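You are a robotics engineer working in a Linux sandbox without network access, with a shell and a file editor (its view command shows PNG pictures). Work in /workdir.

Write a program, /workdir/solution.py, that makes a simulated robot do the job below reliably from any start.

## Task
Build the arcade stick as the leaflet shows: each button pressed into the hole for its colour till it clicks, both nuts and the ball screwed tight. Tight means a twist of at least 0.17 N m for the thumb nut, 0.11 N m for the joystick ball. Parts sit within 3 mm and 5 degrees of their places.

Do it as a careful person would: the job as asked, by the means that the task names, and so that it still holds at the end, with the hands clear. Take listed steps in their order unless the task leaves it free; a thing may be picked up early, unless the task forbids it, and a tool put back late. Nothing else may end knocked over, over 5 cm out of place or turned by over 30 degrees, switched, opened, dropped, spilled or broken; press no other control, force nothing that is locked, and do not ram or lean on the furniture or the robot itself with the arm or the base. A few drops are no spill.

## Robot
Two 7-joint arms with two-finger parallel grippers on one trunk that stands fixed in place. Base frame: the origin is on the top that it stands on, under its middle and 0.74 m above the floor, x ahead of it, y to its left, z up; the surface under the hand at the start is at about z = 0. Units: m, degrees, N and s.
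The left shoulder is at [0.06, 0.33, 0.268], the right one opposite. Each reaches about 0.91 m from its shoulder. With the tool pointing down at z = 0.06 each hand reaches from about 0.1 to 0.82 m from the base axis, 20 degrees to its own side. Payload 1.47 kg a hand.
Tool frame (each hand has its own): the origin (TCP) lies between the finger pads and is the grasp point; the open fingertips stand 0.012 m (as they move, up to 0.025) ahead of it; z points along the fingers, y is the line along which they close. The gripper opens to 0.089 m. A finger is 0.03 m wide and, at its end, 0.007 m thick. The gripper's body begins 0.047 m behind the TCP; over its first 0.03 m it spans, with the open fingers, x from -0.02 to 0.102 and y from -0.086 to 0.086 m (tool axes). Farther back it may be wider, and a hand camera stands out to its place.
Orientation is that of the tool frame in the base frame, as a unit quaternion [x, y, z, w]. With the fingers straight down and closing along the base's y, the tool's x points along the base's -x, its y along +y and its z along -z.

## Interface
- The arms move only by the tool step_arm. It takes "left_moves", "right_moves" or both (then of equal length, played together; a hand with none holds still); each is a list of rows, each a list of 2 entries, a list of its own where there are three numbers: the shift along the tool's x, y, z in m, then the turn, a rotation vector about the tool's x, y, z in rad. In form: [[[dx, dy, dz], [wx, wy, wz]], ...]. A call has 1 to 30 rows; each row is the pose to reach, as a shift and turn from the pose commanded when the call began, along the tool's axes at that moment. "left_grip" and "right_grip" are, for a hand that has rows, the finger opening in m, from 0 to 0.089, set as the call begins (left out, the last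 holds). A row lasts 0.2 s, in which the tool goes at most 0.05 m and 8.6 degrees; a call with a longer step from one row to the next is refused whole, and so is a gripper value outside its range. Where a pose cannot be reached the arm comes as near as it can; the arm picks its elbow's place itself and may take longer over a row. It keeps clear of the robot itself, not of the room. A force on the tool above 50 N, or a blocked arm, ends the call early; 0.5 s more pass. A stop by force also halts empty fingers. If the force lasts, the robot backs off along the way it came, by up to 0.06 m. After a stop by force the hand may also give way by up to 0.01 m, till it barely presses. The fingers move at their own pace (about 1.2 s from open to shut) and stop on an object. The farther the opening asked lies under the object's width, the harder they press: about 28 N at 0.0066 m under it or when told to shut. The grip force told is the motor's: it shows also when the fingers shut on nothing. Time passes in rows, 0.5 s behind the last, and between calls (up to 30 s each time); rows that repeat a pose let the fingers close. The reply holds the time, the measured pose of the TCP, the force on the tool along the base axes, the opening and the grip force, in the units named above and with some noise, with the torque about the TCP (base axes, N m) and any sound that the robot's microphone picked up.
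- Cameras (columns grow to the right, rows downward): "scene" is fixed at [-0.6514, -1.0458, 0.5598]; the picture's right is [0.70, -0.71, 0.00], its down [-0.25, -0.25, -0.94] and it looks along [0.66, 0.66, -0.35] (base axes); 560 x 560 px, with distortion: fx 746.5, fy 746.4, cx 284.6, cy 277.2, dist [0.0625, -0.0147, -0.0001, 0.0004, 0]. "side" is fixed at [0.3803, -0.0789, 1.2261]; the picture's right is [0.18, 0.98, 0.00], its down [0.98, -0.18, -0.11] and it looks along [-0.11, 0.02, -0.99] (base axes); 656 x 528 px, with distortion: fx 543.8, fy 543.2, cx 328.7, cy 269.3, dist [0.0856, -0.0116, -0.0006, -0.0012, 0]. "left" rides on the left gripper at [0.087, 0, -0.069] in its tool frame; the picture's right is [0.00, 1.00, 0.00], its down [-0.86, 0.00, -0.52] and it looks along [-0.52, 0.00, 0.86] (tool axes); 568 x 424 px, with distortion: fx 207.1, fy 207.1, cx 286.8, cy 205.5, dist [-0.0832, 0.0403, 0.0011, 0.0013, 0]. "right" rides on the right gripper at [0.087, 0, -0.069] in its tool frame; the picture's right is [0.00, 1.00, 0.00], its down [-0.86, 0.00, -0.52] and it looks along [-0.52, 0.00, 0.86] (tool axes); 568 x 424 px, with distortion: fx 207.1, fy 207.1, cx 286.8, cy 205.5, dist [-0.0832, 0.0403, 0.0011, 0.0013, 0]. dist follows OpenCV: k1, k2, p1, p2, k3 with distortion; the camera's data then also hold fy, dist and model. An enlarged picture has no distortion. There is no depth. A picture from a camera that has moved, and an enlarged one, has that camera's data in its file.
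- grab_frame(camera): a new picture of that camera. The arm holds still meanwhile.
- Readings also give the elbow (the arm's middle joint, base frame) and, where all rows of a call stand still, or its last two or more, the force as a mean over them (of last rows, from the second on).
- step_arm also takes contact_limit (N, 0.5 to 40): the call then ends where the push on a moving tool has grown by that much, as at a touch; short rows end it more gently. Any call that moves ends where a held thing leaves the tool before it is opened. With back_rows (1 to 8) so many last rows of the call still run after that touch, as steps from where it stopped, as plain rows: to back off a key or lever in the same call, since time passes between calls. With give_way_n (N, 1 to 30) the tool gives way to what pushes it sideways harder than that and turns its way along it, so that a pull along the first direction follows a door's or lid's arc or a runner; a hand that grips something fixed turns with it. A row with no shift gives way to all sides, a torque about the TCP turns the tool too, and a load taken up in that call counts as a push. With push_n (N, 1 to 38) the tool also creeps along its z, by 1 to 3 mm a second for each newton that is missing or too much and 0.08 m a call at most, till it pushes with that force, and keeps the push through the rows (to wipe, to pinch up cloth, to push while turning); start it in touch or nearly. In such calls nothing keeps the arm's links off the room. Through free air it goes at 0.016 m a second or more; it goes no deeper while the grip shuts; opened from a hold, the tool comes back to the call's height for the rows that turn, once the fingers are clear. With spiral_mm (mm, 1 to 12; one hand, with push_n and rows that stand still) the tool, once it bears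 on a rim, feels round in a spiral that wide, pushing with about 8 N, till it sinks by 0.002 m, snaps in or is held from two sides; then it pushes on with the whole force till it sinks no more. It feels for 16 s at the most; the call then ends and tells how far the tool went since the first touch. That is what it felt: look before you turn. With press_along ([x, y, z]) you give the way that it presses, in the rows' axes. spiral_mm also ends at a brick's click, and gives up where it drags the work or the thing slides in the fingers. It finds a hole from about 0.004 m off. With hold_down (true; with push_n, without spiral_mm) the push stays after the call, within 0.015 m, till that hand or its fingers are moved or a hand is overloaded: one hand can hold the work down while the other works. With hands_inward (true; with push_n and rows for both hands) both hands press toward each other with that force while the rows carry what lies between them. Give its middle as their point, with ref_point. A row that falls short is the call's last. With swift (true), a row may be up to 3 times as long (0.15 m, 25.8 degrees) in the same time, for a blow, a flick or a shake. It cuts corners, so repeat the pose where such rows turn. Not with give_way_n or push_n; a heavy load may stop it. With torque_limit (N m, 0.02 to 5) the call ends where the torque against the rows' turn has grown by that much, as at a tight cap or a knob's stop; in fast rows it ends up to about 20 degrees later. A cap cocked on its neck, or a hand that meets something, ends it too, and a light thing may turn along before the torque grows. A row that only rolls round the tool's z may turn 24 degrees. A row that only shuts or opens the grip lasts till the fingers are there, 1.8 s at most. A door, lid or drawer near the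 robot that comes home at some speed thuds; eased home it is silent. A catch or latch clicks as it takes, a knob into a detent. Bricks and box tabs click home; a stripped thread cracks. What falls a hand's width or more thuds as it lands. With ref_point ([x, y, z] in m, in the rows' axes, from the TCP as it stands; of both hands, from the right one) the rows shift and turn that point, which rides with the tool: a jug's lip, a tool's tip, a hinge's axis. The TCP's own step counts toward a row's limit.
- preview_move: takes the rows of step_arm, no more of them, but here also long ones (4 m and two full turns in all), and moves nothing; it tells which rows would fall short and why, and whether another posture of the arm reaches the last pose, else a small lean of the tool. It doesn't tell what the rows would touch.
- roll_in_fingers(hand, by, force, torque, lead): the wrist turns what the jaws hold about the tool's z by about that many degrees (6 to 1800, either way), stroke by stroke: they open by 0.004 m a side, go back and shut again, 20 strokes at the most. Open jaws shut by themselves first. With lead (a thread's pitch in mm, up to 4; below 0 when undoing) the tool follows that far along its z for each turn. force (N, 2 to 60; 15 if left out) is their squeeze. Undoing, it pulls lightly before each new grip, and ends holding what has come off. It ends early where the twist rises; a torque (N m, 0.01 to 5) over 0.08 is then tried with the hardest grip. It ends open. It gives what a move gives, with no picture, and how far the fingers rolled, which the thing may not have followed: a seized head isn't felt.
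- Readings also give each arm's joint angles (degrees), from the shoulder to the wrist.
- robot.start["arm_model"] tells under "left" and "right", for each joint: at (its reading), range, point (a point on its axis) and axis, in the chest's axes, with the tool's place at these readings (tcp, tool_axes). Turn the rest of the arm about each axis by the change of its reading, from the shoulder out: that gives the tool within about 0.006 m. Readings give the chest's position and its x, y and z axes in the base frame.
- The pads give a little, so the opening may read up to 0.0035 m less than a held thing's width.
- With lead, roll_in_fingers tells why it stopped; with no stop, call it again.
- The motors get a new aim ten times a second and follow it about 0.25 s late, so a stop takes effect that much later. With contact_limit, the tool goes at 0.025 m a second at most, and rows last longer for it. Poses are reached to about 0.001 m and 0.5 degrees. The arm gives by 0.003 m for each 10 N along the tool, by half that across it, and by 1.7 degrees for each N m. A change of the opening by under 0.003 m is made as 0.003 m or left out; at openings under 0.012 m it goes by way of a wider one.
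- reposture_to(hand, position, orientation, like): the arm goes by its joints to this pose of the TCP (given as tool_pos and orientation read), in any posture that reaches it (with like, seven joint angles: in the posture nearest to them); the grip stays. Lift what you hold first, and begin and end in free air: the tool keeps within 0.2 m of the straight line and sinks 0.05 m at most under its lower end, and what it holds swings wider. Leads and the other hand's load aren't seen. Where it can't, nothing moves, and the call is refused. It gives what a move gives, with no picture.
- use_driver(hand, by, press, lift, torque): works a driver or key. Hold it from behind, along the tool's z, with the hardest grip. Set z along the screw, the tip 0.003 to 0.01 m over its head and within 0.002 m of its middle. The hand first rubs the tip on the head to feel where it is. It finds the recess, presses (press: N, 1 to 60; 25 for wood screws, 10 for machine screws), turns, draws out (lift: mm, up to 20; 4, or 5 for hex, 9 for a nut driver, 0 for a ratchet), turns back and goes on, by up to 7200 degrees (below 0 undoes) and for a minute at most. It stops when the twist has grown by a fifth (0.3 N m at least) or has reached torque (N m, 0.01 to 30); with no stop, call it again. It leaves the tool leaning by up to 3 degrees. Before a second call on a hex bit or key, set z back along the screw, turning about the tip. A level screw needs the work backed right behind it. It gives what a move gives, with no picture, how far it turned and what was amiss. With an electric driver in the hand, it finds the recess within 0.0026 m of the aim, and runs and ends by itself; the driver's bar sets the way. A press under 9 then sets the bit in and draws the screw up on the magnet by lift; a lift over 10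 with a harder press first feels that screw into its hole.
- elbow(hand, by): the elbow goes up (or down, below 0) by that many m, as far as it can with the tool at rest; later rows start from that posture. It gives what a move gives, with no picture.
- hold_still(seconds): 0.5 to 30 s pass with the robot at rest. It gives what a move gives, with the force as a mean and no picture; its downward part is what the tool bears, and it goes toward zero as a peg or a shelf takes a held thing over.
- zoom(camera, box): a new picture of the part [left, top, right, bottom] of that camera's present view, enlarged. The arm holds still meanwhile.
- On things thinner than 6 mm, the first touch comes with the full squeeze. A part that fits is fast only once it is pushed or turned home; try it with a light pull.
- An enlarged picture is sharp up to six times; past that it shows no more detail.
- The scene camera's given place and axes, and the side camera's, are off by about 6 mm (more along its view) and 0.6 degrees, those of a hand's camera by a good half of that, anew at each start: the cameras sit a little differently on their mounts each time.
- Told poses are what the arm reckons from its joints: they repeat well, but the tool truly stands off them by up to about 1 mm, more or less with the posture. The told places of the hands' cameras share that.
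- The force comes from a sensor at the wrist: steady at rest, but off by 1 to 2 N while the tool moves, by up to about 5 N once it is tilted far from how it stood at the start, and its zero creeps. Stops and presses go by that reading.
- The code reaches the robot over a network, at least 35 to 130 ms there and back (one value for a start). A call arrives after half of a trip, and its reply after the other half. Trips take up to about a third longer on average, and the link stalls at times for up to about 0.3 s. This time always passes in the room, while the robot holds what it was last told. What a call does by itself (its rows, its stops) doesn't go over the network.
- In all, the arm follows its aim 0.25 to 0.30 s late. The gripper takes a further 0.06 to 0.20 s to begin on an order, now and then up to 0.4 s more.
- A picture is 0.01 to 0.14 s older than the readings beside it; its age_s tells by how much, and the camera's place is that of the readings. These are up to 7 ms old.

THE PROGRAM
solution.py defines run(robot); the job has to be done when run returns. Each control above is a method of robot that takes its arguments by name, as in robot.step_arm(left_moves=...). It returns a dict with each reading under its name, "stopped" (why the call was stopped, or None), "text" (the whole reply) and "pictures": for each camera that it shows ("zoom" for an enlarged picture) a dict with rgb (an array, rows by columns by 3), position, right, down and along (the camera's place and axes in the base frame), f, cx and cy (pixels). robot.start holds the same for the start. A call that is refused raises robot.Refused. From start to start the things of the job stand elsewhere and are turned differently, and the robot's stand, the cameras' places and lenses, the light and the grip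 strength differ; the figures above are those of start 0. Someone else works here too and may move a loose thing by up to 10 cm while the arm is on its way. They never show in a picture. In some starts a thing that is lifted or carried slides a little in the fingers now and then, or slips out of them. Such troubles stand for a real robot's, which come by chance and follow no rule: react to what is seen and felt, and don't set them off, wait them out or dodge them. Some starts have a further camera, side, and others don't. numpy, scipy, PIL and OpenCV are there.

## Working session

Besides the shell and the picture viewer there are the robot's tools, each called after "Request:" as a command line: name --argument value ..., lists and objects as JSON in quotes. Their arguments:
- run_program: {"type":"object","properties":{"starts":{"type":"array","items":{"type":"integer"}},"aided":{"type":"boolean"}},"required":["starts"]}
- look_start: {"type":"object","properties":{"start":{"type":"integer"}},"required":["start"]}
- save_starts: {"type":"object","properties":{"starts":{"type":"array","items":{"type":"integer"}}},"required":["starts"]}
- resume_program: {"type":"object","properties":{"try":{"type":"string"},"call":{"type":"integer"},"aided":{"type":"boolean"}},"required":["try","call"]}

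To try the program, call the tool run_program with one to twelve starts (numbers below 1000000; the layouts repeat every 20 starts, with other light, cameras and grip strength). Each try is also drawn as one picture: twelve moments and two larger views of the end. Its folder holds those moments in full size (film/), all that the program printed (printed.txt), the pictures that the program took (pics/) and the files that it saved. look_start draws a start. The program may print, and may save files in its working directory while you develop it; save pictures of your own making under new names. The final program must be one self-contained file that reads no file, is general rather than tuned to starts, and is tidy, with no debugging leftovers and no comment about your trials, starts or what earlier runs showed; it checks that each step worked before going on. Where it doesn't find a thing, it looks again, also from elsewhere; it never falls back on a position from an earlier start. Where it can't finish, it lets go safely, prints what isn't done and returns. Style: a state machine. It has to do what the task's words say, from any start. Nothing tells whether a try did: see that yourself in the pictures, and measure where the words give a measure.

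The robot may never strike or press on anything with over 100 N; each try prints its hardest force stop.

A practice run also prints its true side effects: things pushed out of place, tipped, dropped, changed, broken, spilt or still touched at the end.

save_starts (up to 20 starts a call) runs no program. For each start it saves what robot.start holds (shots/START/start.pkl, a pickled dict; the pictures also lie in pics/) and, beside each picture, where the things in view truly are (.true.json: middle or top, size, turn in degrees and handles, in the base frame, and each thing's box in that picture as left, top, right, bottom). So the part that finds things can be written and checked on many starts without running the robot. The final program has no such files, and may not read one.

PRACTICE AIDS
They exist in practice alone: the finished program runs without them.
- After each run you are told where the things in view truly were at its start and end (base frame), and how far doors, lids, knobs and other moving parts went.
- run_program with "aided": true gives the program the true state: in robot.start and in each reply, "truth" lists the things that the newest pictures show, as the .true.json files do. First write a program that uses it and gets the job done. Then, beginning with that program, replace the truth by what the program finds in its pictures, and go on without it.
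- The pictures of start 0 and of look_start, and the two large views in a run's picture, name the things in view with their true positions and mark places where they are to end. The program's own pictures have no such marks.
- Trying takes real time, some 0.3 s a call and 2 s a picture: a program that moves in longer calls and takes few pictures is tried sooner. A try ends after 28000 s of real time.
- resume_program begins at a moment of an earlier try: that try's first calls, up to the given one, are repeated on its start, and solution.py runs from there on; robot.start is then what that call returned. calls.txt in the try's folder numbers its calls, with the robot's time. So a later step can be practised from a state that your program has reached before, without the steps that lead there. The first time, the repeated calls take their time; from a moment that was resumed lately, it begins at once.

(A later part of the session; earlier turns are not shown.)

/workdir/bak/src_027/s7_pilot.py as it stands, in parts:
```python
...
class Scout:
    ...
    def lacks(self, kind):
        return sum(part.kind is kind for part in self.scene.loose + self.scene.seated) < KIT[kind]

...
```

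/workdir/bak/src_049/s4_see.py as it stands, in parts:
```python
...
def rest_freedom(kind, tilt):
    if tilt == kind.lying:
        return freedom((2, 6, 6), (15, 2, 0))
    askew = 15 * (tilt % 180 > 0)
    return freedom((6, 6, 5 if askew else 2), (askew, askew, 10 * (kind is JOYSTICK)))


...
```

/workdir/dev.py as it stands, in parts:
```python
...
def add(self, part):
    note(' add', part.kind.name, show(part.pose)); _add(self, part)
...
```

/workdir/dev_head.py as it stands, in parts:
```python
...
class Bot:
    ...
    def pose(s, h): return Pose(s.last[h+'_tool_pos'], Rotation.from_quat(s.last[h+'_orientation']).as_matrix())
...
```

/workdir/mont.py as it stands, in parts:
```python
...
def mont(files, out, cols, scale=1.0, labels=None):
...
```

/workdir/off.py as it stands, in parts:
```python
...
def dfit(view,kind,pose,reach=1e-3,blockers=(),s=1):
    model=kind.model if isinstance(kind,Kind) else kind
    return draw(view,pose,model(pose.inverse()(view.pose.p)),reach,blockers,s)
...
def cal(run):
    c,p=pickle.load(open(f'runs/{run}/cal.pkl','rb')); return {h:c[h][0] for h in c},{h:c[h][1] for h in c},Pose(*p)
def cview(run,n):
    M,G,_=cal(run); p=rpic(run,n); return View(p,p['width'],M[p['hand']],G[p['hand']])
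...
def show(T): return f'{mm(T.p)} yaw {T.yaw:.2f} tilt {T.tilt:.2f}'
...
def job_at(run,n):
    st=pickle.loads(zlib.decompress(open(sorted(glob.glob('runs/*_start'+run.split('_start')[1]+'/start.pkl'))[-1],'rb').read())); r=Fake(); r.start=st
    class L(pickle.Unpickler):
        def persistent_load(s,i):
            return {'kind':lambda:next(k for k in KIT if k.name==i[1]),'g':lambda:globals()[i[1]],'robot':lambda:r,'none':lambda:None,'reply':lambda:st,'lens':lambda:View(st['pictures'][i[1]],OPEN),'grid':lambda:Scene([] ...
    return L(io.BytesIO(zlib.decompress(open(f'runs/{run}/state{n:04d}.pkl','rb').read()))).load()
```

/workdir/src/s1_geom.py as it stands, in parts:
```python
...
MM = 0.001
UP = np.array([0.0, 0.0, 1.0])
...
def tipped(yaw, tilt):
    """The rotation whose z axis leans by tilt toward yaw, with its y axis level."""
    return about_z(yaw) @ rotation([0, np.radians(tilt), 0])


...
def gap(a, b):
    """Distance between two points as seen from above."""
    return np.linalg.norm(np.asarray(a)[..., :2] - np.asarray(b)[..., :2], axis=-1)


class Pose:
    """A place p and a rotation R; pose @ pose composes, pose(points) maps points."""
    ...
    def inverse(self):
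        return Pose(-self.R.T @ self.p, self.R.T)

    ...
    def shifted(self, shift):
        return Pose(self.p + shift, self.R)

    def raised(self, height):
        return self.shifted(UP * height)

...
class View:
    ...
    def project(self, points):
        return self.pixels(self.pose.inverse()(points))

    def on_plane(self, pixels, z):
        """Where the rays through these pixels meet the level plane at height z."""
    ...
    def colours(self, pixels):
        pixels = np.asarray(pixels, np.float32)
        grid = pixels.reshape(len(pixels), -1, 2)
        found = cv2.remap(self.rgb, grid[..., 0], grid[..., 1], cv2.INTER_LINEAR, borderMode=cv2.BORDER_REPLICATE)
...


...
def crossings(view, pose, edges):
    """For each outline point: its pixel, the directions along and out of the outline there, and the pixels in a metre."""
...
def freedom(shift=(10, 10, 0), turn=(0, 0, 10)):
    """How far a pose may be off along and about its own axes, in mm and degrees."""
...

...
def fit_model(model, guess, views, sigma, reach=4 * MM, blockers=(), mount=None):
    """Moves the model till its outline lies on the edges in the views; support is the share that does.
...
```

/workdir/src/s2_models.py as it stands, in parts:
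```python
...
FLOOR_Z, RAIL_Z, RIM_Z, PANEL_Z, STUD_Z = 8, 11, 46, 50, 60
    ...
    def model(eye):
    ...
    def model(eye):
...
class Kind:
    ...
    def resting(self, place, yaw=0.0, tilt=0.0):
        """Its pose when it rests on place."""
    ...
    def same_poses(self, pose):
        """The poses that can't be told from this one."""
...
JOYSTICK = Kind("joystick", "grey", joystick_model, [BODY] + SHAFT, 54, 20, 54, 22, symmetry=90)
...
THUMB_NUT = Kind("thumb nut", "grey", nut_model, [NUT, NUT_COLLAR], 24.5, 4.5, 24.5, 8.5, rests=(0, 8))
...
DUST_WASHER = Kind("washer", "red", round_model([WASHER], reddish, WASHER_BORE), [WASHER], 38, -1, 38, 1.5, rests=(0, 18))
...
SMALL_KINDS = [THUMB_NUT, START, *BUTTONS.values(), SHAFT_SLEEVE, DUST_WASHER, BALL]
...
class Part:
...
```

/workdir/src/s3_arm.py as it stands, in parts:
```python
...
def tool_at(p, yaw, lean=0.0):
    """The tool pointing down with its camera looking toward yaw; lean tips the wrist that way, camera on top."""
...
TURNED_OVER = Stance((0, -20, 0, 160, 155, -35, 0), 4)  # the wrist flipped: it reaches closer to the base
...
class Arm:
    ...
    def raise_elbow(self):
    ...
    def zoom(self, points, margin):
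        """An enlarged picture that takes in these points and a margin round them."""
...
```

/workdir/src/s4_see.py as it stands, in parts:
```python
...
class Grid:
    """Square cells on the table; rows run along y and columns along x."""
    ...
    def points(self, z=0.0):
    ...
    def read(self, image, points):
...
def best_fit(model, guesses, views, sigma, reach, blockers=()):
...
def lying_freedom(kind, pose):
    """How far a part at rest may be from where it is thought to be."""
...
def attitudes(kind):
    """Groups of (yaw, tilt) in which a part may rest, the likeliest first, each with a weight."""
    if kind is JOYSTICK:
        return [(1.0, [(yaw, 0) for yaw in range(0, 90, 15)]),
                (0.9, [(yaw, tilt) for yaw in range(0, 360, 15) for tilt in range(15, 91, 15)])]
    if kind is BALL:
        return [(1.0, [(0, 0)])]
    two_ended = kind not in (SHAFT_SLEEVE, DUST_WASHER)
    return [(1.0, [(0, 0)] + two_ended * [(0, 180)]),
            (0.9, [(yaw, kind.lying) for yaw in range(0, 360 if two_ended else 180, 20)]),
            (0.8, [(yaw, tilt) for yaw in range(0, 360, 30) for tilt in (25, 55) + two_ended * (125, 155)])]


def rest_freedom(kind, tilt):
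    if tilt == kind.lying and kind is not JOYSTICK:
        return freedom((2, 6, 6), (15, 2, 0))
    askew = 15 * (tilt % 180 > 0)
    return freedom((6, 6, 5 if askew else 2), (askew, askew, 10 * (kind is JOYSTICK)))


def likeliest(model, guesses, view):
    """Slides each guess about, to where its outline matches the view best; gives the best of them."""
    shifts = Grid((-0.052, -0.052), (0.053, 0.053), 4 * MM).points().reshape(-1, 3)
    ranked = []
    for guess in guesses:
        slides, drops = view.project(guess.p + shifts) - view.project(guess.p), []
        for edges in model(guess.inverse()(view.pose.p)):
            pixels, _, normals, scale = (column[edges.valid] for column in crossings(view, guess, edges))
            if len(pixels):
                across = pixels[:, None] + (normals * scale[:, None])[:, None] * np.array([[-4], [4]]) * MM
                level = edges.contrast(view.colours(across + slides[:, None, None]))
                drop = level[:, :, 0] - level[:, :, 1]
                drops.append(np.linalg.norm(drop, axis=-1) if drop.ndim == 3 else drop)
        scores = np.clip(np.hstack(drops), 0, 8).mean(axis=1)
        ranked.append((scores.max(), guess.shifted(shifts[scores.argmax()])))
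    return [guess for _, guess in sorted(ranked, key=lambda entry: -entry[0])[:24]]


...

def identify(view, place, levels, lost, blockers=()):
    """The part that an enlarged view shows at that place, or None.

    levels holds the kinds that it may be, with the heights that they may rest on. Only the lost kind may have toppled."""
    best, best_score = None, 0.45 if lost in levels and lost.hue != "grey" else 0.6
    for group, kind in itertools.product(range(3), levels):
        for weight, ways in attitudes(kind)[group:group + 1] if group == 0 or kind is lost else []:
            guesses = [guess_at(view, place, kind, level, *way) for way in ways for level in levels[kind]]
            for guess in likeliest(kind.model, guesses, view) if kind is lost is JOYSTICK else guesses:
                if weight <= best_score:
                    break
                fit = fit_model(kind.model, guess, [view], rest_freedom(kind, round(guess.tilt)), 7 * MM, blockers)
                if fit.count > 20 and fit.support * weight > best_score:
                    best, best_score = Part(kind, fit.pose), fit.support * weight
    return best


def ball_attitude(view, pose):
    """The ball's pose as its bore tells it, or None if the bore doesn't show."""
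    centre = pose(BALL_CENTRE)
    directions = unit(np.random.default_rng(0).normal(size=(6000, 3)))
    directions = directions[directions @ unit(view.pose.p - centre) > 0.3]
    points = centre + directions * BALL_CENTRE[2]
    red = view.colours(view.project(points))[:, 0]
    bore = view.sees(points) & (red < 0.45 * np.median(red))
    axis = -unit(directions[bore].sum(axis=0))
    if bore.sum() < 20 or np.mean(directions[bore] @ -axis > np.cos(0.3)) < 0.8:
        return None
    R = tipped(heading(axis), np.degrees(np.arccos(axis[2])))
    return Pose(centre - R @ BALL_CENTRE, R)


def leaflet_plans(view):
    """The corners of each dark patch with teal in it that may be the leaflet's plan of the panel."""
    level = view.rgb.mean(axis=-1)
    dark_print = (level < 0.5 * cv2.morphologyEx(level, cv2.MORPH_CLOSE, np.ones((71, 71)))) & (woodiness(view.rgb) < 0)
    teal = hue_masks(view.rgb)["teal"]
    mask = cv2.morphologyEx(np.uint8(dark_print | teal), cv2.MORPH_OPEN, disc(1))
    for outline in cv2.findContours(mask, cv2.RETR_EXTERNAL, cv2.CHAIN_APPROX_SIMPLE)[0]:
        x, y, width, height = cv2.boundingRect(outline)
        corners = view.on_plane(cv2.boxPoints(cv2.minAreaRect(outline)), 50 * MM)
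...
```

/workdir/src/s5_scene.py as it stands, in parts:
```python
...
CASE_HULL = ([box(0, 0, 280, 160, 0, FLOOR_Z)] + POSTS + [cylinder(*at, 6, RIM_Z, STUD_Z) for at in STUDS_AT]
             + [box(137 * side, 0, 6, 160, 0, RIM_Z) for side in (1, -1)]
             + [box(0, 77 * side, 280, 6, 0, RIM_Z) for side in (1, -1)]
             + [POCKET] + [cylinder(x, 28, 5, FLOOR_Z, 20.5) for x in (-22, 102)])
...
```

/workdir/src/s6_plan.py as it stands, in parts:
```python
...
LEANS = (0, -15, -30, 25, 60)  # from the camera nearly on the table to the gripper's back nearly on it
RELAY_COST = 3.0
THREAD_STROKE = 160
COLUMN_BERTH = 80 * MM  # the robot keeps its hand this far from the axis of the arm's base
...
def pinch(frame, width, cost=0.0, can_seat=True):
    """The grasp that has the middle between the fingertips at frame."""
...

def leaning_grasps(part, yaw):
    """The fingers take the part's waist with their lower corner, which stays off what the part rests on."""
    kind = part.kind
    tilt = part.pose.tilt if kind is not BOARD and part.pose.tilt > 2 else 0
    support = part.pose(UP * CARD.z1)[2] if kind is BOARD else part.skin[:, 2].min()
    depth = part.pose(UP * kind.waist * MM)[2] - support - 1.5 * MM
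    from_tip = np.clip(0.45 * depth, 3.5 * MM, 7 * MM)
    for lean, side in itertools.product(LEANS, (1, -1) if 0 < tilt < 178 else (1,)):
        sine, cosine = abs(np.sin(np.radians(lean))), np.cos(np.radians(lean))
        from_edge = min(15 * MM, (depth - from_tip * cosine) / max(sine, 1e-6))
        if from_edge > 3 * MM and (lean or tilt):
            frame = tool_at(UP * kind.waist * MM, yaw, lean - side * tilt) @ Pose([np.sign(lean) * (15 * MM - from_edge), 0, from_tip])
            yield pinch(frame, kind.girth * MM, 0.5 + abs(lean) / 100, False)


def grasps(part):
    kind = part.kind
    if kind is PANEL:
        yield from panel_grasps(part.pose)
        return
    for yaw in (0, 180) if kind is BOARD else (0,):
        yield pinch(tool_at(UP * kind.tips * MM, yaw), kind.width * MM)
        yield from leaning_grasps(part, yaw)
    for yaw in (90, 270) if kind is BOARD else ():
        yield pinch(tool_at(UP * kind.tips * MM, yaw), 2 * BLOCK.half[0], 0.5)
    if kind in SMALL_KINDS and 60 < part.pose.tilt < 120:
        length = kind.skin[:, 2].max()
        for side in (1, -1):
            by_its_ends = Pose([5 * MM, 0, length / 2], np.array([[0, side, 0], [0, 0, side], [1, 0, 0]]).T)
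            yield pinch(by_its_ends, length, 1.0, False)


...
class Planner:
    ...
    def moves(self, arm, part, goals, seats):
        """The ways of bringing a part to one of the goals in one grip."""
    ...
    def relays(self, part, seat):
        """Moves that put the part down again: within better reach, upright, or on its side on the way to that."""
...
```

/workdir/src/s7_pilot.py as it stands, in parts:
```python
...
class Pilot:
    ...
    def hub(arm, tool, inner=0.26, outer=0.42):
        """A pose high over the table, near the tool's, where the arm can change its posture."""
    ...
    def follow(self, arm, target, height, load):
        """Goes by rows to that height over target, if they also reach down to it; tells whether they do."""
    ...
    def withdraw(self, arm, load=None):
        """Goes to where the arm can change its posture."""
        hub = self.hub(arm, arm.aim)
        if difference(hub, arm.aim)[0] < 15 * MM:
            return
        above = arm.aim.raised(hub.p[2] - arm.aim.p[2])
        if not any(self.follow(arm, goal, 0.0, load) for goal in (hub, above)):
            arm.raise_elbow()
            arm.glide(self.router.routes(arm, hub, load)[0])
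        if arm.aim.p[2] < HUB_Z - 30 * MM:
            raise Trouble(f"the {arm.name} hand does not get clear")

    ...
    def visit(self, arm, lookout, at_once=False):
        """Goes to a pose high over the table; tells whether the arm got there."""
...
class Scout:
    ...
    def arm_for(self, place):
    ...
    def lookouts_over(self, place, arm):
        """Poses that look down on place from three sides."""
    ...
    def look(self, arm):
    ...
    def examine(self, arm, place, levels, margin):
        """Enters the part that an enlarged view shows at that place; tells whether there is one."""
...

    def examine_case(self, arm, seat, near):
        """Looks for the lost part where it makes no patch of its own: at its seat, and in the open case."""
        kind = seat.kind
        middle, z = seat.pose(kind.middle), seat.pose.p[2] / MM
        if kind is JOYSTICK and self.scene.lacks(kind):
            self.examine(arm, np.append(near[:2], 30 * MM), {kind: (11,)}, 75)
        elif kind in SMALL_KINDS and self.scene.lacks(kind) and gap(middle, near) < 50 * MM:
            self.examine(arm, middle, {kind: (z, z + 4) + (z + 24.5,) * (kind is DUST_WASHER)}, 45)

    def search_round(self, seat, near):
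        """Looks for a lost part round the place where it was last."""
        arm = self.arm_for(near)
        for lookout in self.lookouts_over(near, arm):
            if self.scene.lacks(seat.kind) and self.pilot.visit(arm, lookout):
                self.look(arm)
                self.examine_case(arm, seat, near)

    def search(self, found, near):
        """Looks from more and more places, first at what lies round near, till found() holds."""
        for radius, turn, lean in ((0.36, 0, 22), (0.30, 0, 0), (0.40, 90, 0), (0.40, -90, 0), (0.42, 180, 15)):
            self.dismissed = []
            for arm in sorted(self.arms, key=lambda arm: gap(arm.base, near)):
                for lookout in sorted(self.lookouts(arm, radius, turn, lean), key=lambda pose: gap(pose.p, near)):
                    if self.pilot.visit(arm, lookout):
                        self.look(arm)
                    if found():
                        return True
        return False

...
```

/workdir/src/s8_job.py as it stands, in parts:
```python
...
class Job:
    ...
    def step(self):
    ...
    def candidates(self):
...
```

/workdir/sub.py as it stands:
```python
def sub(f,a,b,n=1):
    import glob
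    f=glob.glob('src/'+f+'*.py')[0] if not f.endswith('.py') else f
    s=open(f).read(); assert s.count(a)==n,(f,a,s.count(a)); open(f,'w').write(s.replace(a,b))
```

View /workdir/my/a.png

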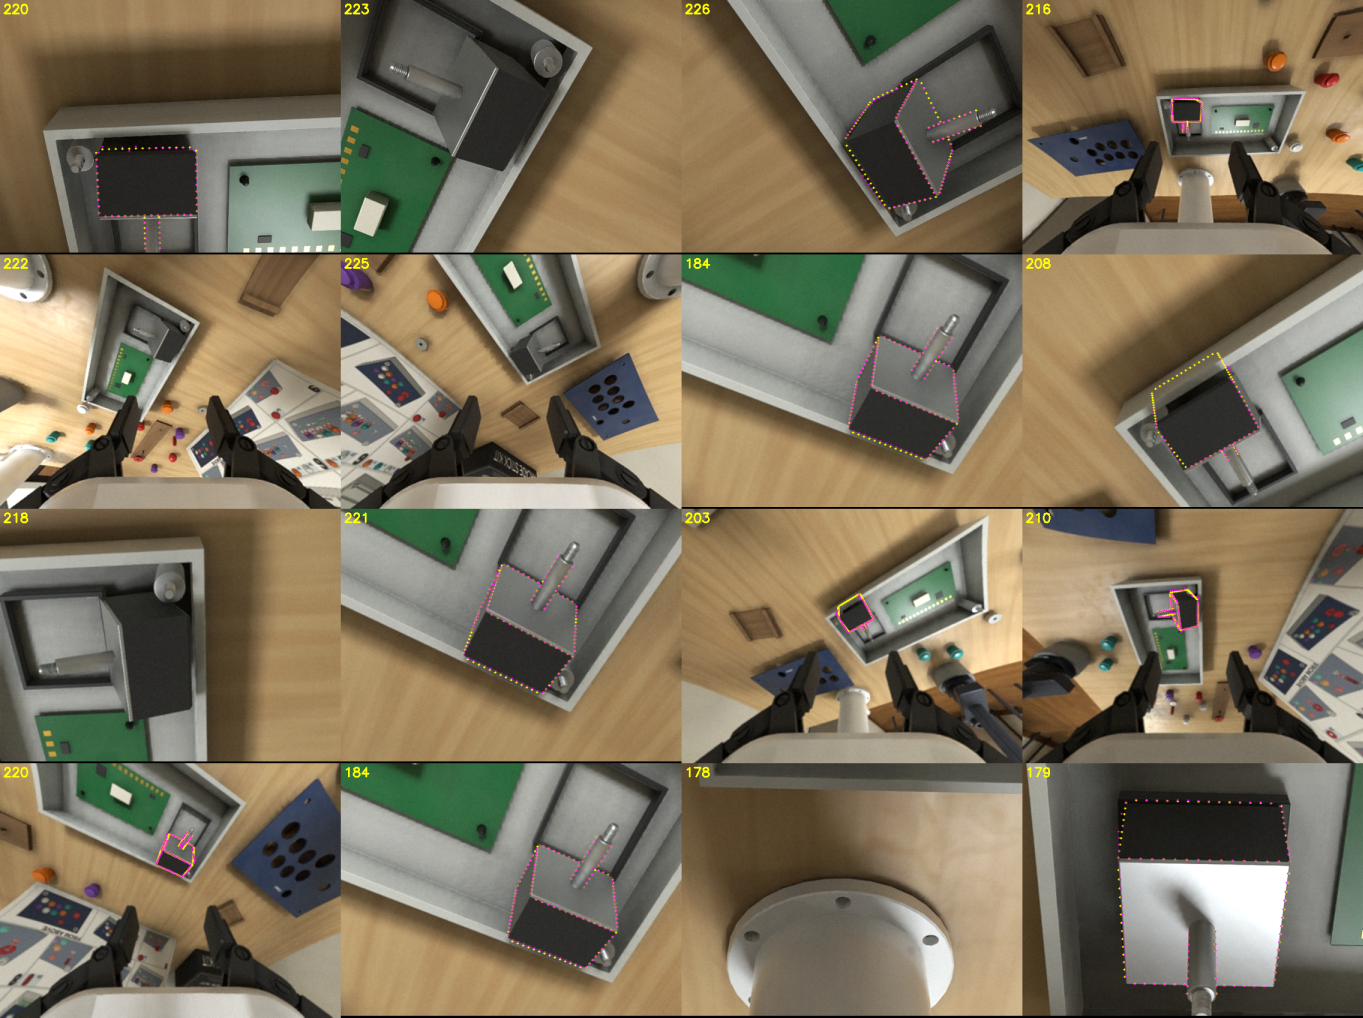

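```bash
cd /workdir && cat > /tmp/e.py <<'EOF'
from sub import sub
sub('s4', '''        return [(1.0, [(yaw, 0) for yaw in range(0, 90, 15)]),
                (0.9, [(yaw, tilt) for yaw in range(0, 360, 15) for tilt in range(15, 91, 15)])]
''', '''        return [(1.0, [(yaw, 0) for yaw in range(0, 90, 15)])]
''')
sub('s4', "if tilt == kind.lying and kind is not JOYSTICK:", "if tilt == kind.lying:")
s = open('src/s4_see.py').read()
a, b = s.index('def likeliest'), s.index('def ball_attitude')
s = s[:a] + '''def identify(view, place, levels, lost, blockers=()):
    """The part that an enlarged view shows at that place, or None.

    levels holds the kinds that it may be, with the heights that they may rest on. Only the lost kind may have toppled."""
    best, best_score = None, 0.45 if lost in levels and lost.hue != "grey" else 0.6
    for group, kind in itertools.product(range(3), levels):
        for weight, ways in attitudes(kind)[group:group + 1] if group == 0 or kind is lost else []:
            for (yaw, tilt), level in itertools.product(ways, levels[kind]):
                if weight <= best_score:
                    break
                guess = kind.resting(UP * level * MM, yaw, tilt)
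                shown = guess(kind.middle)[2] + (4 * MM if kind in (THUMB_NUT, JOYSTICK) else 0)
                guess = guess.shifted(view.on_plane(view.project(place), shown) * [1, 1, 0])
                fit = fit_model(kind.model, guess, [view], rest_freedom(kind, tilt), 7 * MM, blockers)
                if fit.count > 20 and fit.support * weight > best_score:
                    best, best_score = Part(kind, fit.pose), fit.support * weight
    return best


def likeliest(model, guesses, view):
    """Slides each guess about, to where its outline matches the view best; gives the best of them."""
    shifts = Grid((-0.06, -0.06), (0.061, 0.061), 4 * MM).points().reshape(-1, 3)
    ranked = []
    for guess in guesses:
        slides, drops = view.project(guess.p + shifts) - view.project(guess.p), []
        for edges in model(guess.inverse()(view.pose.p)):
            pixels, _, normals, scale = (column[edges.valid] for column in crossings(view, guess, edges))
            if len(pixels):
                across = pixels[:, None] + (normals * scale[:, None])[:, None] * np.array([[-4], [4]]) * MM
                level = edges.contrast(view.colours(across + slides[:, None, None]))
                drop = level[:, :, 0] - level[:, :, 1]
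                drops.append(np.linalg.norm(drop, axis=-1) if drop.ndim == 3 else drop)
        scores = np.clip(np.hstack(drops), 0, 8).mean(axis=1)
        ranked.append((scores.max(), guess.shifted(shifts[scores.argmax()])))
    return [guess for _, guess in sorted(ranked, key=lambda entry: -entry[0])[:12]]


def find_fallen(kind, views, near, blockers):
    """The best fit of a large part that has fallen near that place and may lie in any attitude."""
    place = np.append(near[:2], FLOOR_Z * MM)
    guesses = [kind.resting(place, yaw, tilt) for tilt in range(0, 91, 15) for yaw in range(0, 360 if tilt else 90, 15)]
    guesses = [guess for view in views for guess in likeliest(kind.model, guesses, view)]
    return best_fit(kind.model, guesses, views, freedom((8, 8, 8), (12, 12, 12)), 8 * MM, blockers)


''' + s[b:]
open('src/s4_see.py', 'w').write(s)
EOF
python3 /tmp/e.py; cat > t10.py <<'EOF'
exec(open('off.py').read())
import time
cases = [('050_start142', [220, 223, 226], (368, 316)), ('050_start147', [184, 208, 218], (363, 136)), ('050_start147', [208, 218], (358, 105)), ('050_start142', [179], (297, 333))]
ims, labels = [], []
for run, ns, near in cases:
    case = cal(run)[2]
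    vs = [cview(run, n) for n in ns]
    t = time.time()
    f = find_fallen(JOYSTICK, vs, np.array([*near, 30]) * MM, [(case, CASE_HULL)])
    print(run, ns, f'{time.time() - t:.1f}s', show(f.pose), (round(f.support, 2), f.count))
    for n, v in zip(ns, vs):
        g = fit_model(joystick_model, f.pose, [v], lying_freedom(JOYSTICK, f.pose), 6 * MM, [(case, CASE_HULL)]); print('   ', n, show(g.pose), round(g.support, 2), g.count)
        ims.append(dfit(v, JOYSTICK, f.pose)); labels.append(n)
mont(ims, 'my/a.png', 3, 0.7, labels)
EOF
python3 t10.py
```

```text
050_start142 [220, 223, 226] 11.4s [359.6  332.75  31.17] yaw 174.50 tilt 66.32 (0.42, 126)
    220 [360.55 332.01  31.97] yaw 179.79 tilt 67.17 0.74 46
    223 [359.93 335.06  34.29] yaw 169.51 tilt 67.30 0.4 49
    226 [358.33 331.62  35.53] yaw 178.49 tilt 66.88 0.66 80
050_start147 [184, 208, 218] 11.9s [362.92 135.72  32.98] yaw -179.89 tilt 71.53 (0.54, 175)
    184 [362.99 135.71  32.93] yaw 179.88 tilt 71.83 0.83 100
    208 [360.74 140.25  25.37] yaw 165.04 tilt 71.44 0.43 34
    218 [362.9  135.49  33.07] yaw 168.59 tilt 71.28 0.66 73
050_start147 [208, 218] 7.3s [363.32 134.72  32.9 ] yaw 179.53 tilt 72.02 (0.52, 106)
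    208 [363.69 139.51  26.66] yaw 157.56 tilt 77.94 0.48 28
    218 [362.9  135.49  33.07] yaw 168.48 tilt 71.28 0.65 72
050_start142 [179] 3.3s [296.48 333.83  14.43] yaw -179.77 tilt 12.06 (0.81, 87)
    179 [296.54 333.89  14.52] yaw -179.79 tilt 12.08 0.81 87
```

View /workdir/my/a.png

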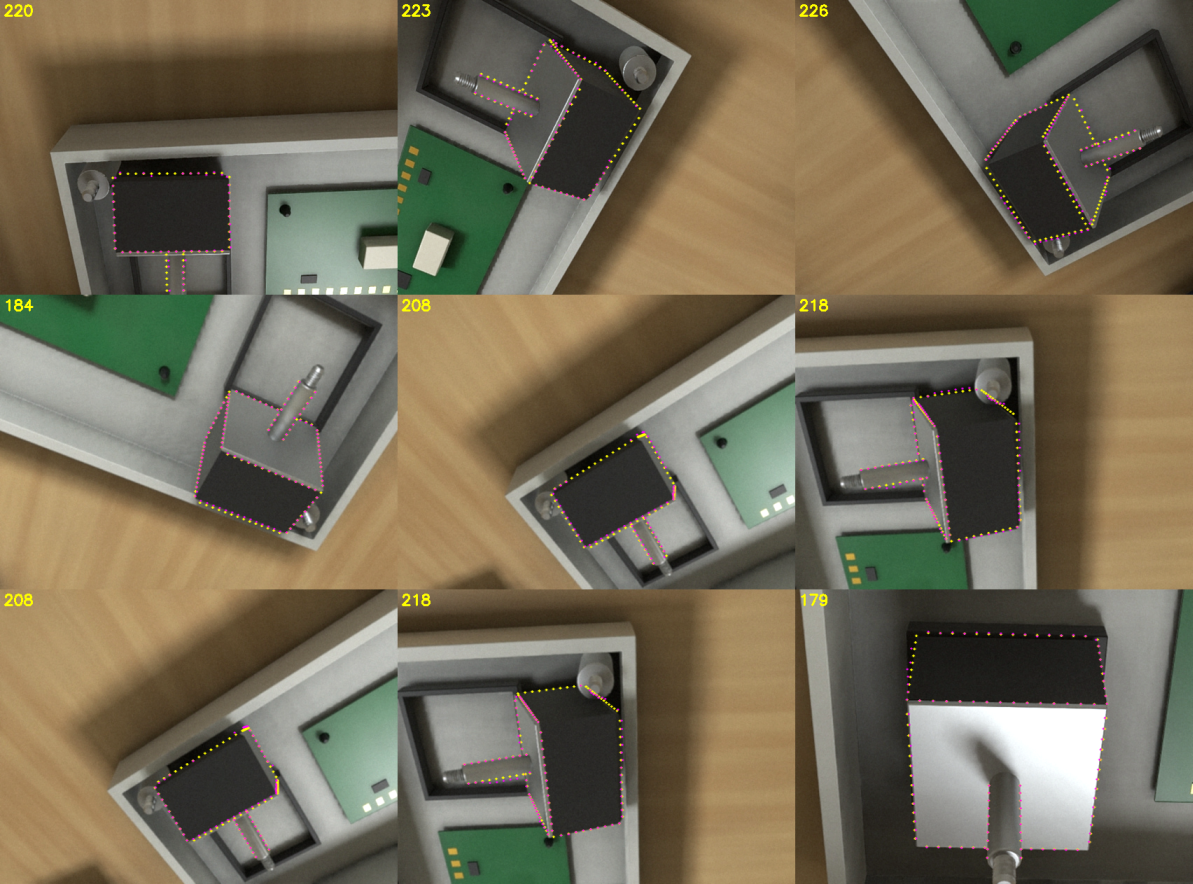

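```bash
cd /workdir && cat > /tmp/e.py <<'EOF'
from sub import sub
s = open('src/s7_pilot.py').read()
a, b = s.index('    def examine_case'), s.index('    def search(self, found')
s = s[:a] + '''    def search_round(self, seat, near):
        """Looks for a lost part round the place where it was last, also where it makes no patch of its own."""
        arm, kind, views = self.arm_for(near), seat.kind, []
        middle, z = seat.pose(kind.middle), seat.pose.p[2] / MM
        for lookout in self.lookouts_over(near, arm):
            if self.scene.lacks(kind) and self.pilot.visit(arm, lookout):
                self.look(arm)
                if self.scene.lacks(kind) and kind is JOYSTICK:
                    views.append(arm.zoom(np.append(near[:2], 30 * MM), 75 * MM))
                if self.scene.lacks(kind) and kind in SMALL_KINDS and gap(middle, near) < 50 * MM:
                    self.examine(arm, middle, {kind: (z, z + 4) + (z + 24.5,) * (kind is DUST_WASHER)}, 45)
        if self.scene.lacks(kind) and views:
            fit = find_fallen(kind, views, near, [(self.scene.case, CASE_HULL)])
            if fit.support > 0.3 and fit.count > 30 * len(views):
                self.scene.add(Part(kind, fit.pose))

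''' + s[b:]
open('src/s7_pilot.py', 'w').write(s)
sub('s7', '''        above = arm.aim.raised(hub.p[2] - arm.aim.p[2])
        if not any(self.follow(arm, goal, 0.0, load) for goal in (hub, above)):
            arm.raise_elbow()
''', '''        rise = hub.p[2] - arm.aim.p[2]
        if not any(self.follow(arm, goal, 0.0, load) for goal in (hub, arm.aim.raised(rise))):
            if not self.follow(arm, hub.raised(-rise), 0.0, load):
                arm.raise_elbow()
''')
sub('s6', '''def leaning_grasps(part, yaw):
    """The fingers take the part's waist with their lower corner, which stays off what the part rests on."""
''', '''def leaning_grasps(part, yaw, girth, waist):
    """The fingers take the part at its waist with their lower corner, which stays off what the part rests on."""
''')
sub('s6', "part.pose(UP * kind.waist * MM)[2]", "part.pose(UP * waist * MM)[2]")
sub('s6', "tool_at(UP * kind.waist * MM, yaw,", "tool_at(UP * waist * MM, yaw,")
sub('s6', "yield pinch(frame, kind.girth * MM,", "yield pinch(frame, girth * MM,")
sub('s6', '''        yield from leaning_grasps(part, yaw)
''', '''        yield from leaning_grasps(part, yaw, kind.girth, kind.waist)
    if kind is JOYSTICK and part.pose.tilt > 2:
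        yield from leaning_grasps(part, 0, *BY_THE_SHAFT)
''')
sub('s6', '''RELAY_COST = 3.0
''', '''BY_THE_SHAFT = (9, 57)  # girth and waist, for a joystick that has fallen
RELAY_COST = 3.0
''')
EOF
python3 /tmp/e.py; cat > t11.py <<'EOF'
exec(open('off.py').read())
import time, sys
# false fits on an empty case; plans for fallen joysticks
for run, ns in (('050_start147', [3,]),):
    pass
for run, n, pose in (('050_start147', 184, None), ('050_start142', 179, None), ('050_start142', 179, Pose(np.array([360, 332, 32]) * MM, tipped(180, 67)))):
    job = job_at(run, n)
    part = job.candidates()[0]
    if pose: part.pose = pose
    seat = job.scene.case @ job.step.pose
    t = time.time()
    opts = [m for arm in job.arms for m in job.planner.moves(arm, part, part.kind.same_poses(seat), True)] + list(job.planner.relays(part, seat))
    print(run, show(part.pose), f'{time.time() - t:.1f}s')
    for m in sorted(opts, key=lambda m: m.cost)[:6]:
        a, b = m.start @ m.grasp.tool, m.goal @ m.grasp.tool
        print(f'  {m.arm.name} cost {m.cost:.1f} seats {m.seats} w {m.grasp.width / MM:.0f} tool tilt {180 - a.tilt:.0f} -> {180 - b.tilt:.0f} goal {show(m.goal)} T {m.grasp.stance == TURNED_OVER}')
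EOF
python3 t11.py; grep -n "zoom\|grab\|^==" runs/050_start147/log.txt | sed -n 1,14p; grep -n "^== ALIGN" -A4 runs/050_start147/log.txt | head
```

```text
050_start147 [362.99 135.72  32.89] yaw 179.98 tilt 71.81 1.4s
  left cost 7.2 seats False w 9 tool tilt 25 -> 47 goal [470. 560.   0.] yaw 89.68 tilt 0.00 T False
  left cost 7.4 seats False w 9 tool tilt 30 -> 42 goal [470. 560.   0.] yaw -90.32 tilt 0.00 T False
  left cost 7.9 seats False w 9 tool tilt 15 -> 57 goal [470. 560.   0.] yaw -90.32 tilt 0.00 T False
  right cost 8.3 seats False w 9 tool tilt 30 -> 42 goal [490. 100.   0.] yaw 179.68 tilt 0.00 T False
  right cost 8.4 seats False w 9 tool tilt 15 -> 57 goal [490. 100.   0.] yaw 179.68 tilt 0.00 T False
  left cost 8.6 seats False w 9 tool tilt 0 -> 72 goal [470. 560.   0.] yaw -90.32 tilt 0.00 T False
050_start142 [296.62 333.93  14.62] yaw -179.87 tilt 12.13 1.0s
  right cost 5.6 seats False w 9 tool tilt 49 -> 48 goal [110. 100.   0.] yaw -89.84 tilt 0.00 T False
  left cost 5.6 seats False w 9 tool tilt 0 -> 12 goal [490. 300.   0.] yaw 90.16 tilt 0.00 T False
  left cost 5.8 seats False w 9 tool tilt 15 -> 27 goal [490. 300.   0.] yaw 90.16 tilt 0.00 T False
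  left cost 5.9 seats False w 9 tool tilt 30 -> 42 goal [490. 300.   0.] yaw -89.84 tilt 0.00 T False
  left cost 5.9 seats False w 9 tool tilt 6 -> 18 goal [490. 300.   0.] yaw 90.16 tilt 0.00 T False
  right cost 6.1 seats False w 9 tool tilt 39 -> 37 goal [110. 100.   0.] yaw -89.84 tilt 0.00 T False
050_start142 [360. 332.  32.] yaw 180.00 tilt 67.00 1.1s
  left cost 12.7 seats False w 9 tool tilt 0 -> 67 goal [450. 720.   0.] yaw 90.16 tilt 0.00 T False
  right cost 14.8 seats False w 9 tool tilt 0 -> 67 goal [110. 120.   0.] yaw -179.84 tilt 0.00 T False
  right cost 16.0 seats False w 9 tool tilt 15 -> 52 goal [110. 120.   0.] yaw -89.84 tilt 0.00 T False
  left cost 18.8 seats False w 9 tool tilt 30 -> 7 goal [462.9  707.09  27.  ] yaw 135.00 tilt 90.00 T False
  left cost 18.8 seats False w 9 tool tilt 15 -> 8 goal [462.9  707.09  27.  ] yaw 135.00 tilt 90.00 T False
  left cost 18.9 seats False w 9 tool tilt 0 -> 23 goal [462.9  707.09  27.  ] yaw 135.00 tilt 90.00 T False
1:== PREPARE after #0 
6:#5 grab l
7:== CALIBRATE after #5 
9:#7 grab l
11:#9 grab l
13:#11 grab l
15:#13 grab l
17:#15 grab l
21:#18 grab r
23:#20 grab r
25:#22 grab r
27:#24 grab r
29:#26 grab r
31:== SURVEY after #26 
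184:== ALIGN after #131 
185-#132 159s step l  p 298.9,10.0,56.1 q 49,5,4,144,-1,31,-36 F 0,-0,-0 w 15.9/28 
186-#133 grab l
187-#134 zoom l
188->>  fit measure_grip board [299.    9.1  26.8] yaw -90.2 tilt 0.3 moved [0.4 0.1 0. ] sup 0.89 n 76
```

```bash
cd /workdir && wc -l src/* && cat build.py && cat h_slip.py
```

```text
   488 src/s1_geom.py
   276 src/s2_models.py
   268 src/s3_arm.py
   299 src/s4_see.py
   112 src/s5_scene.py
   275 src/s6_plan.py
   202 src/s7_pilot.py
   553 src/s8_job.py
  2473 total
"""build.py dev|final [run_dir call [hook.py]]: concatenates the sources into solution.py"""
import sys,glob,pickle,base64,zlib,os
mode=sys.argv[1]
hooks=[a for a in sys.argv[2:] if a.endswith('.py')]; args=[a for a in sys.argv[2:] if not a.endswith('.py')]
s=''.join(open(f).read() for f in sorted(glob.glob('src/s*.py'))+([] if mode=='final' else ['dev.py'])+hooks)
if args:
    d=args[0].rstrip('/'); st={'call':int(args[1])}
    first=sorted(glob.glob('runs/*_start'+d.split('_start')[1]+'/start.pkl'))[-1]
    st['start']=pickle.loads(zlib.decompress(open(first,'rb').read()))
    st['state']=open(f'{d}/state{int(args[1]):04d}.pkl','rb').read()
    s=s.replace('STATE = None','STATE = pickle.loads(zlib.decompress(base64.b64decode(%r)))'%base64.b64encode(zlib.compress(pickle.dumps(st))))
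open('solution.py','w').write(s); compile(s,'solution.py','exec'); print(len(s.split('\n')),'lines')

# practice only: lets a carried part go part way, as a slip would
DROPS = {"board": 1, "joystick": 2, "panel": 1}
STOP_AT = 3
def HOOK(job):
    rng = np.random.default_rng(int(abs(job.arms[0].tool.p[0]) * 1e5 + abs(job.arms[1].tool.p[1]) * 1e4) + SEED)
    glide, choose = Arm.glide, Job.choose
    def patched(self, path, speed=0.15, **options):
        if job.state is State.CARRY and DROPS.get(job.kind.name) and len(path) > 4 and job.holds:
            DROPS[job.kind.name] -= 1
            k = int(rng.uniform(*SPAN) * (len(path) - 1))
            if k: glide(self, path[:k], speed, **options)
            note('DROP', job.kind.name, k, 'of', len(path), show(job.held))
            on = [between(self.aim, path[k], s) for s in (0.5, 1, 1)]
            self.play(on, job.move.grasp.opening if job.kind is PANEL else self.width + 14 * MM)
            self.grip(job.move.grasp.shut)
            self.reply = {**self.reply, 'stopped': 'dropped'}
            return False
        return glide(self, path, speed, **options)
    Arm.glide = patched
    Job.choose = lambda self: State.DONE if len(self.scene.seated) >= STOP_AT else choose(self)
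SEED = 0
SPAN = (0.15, 1.0)
```

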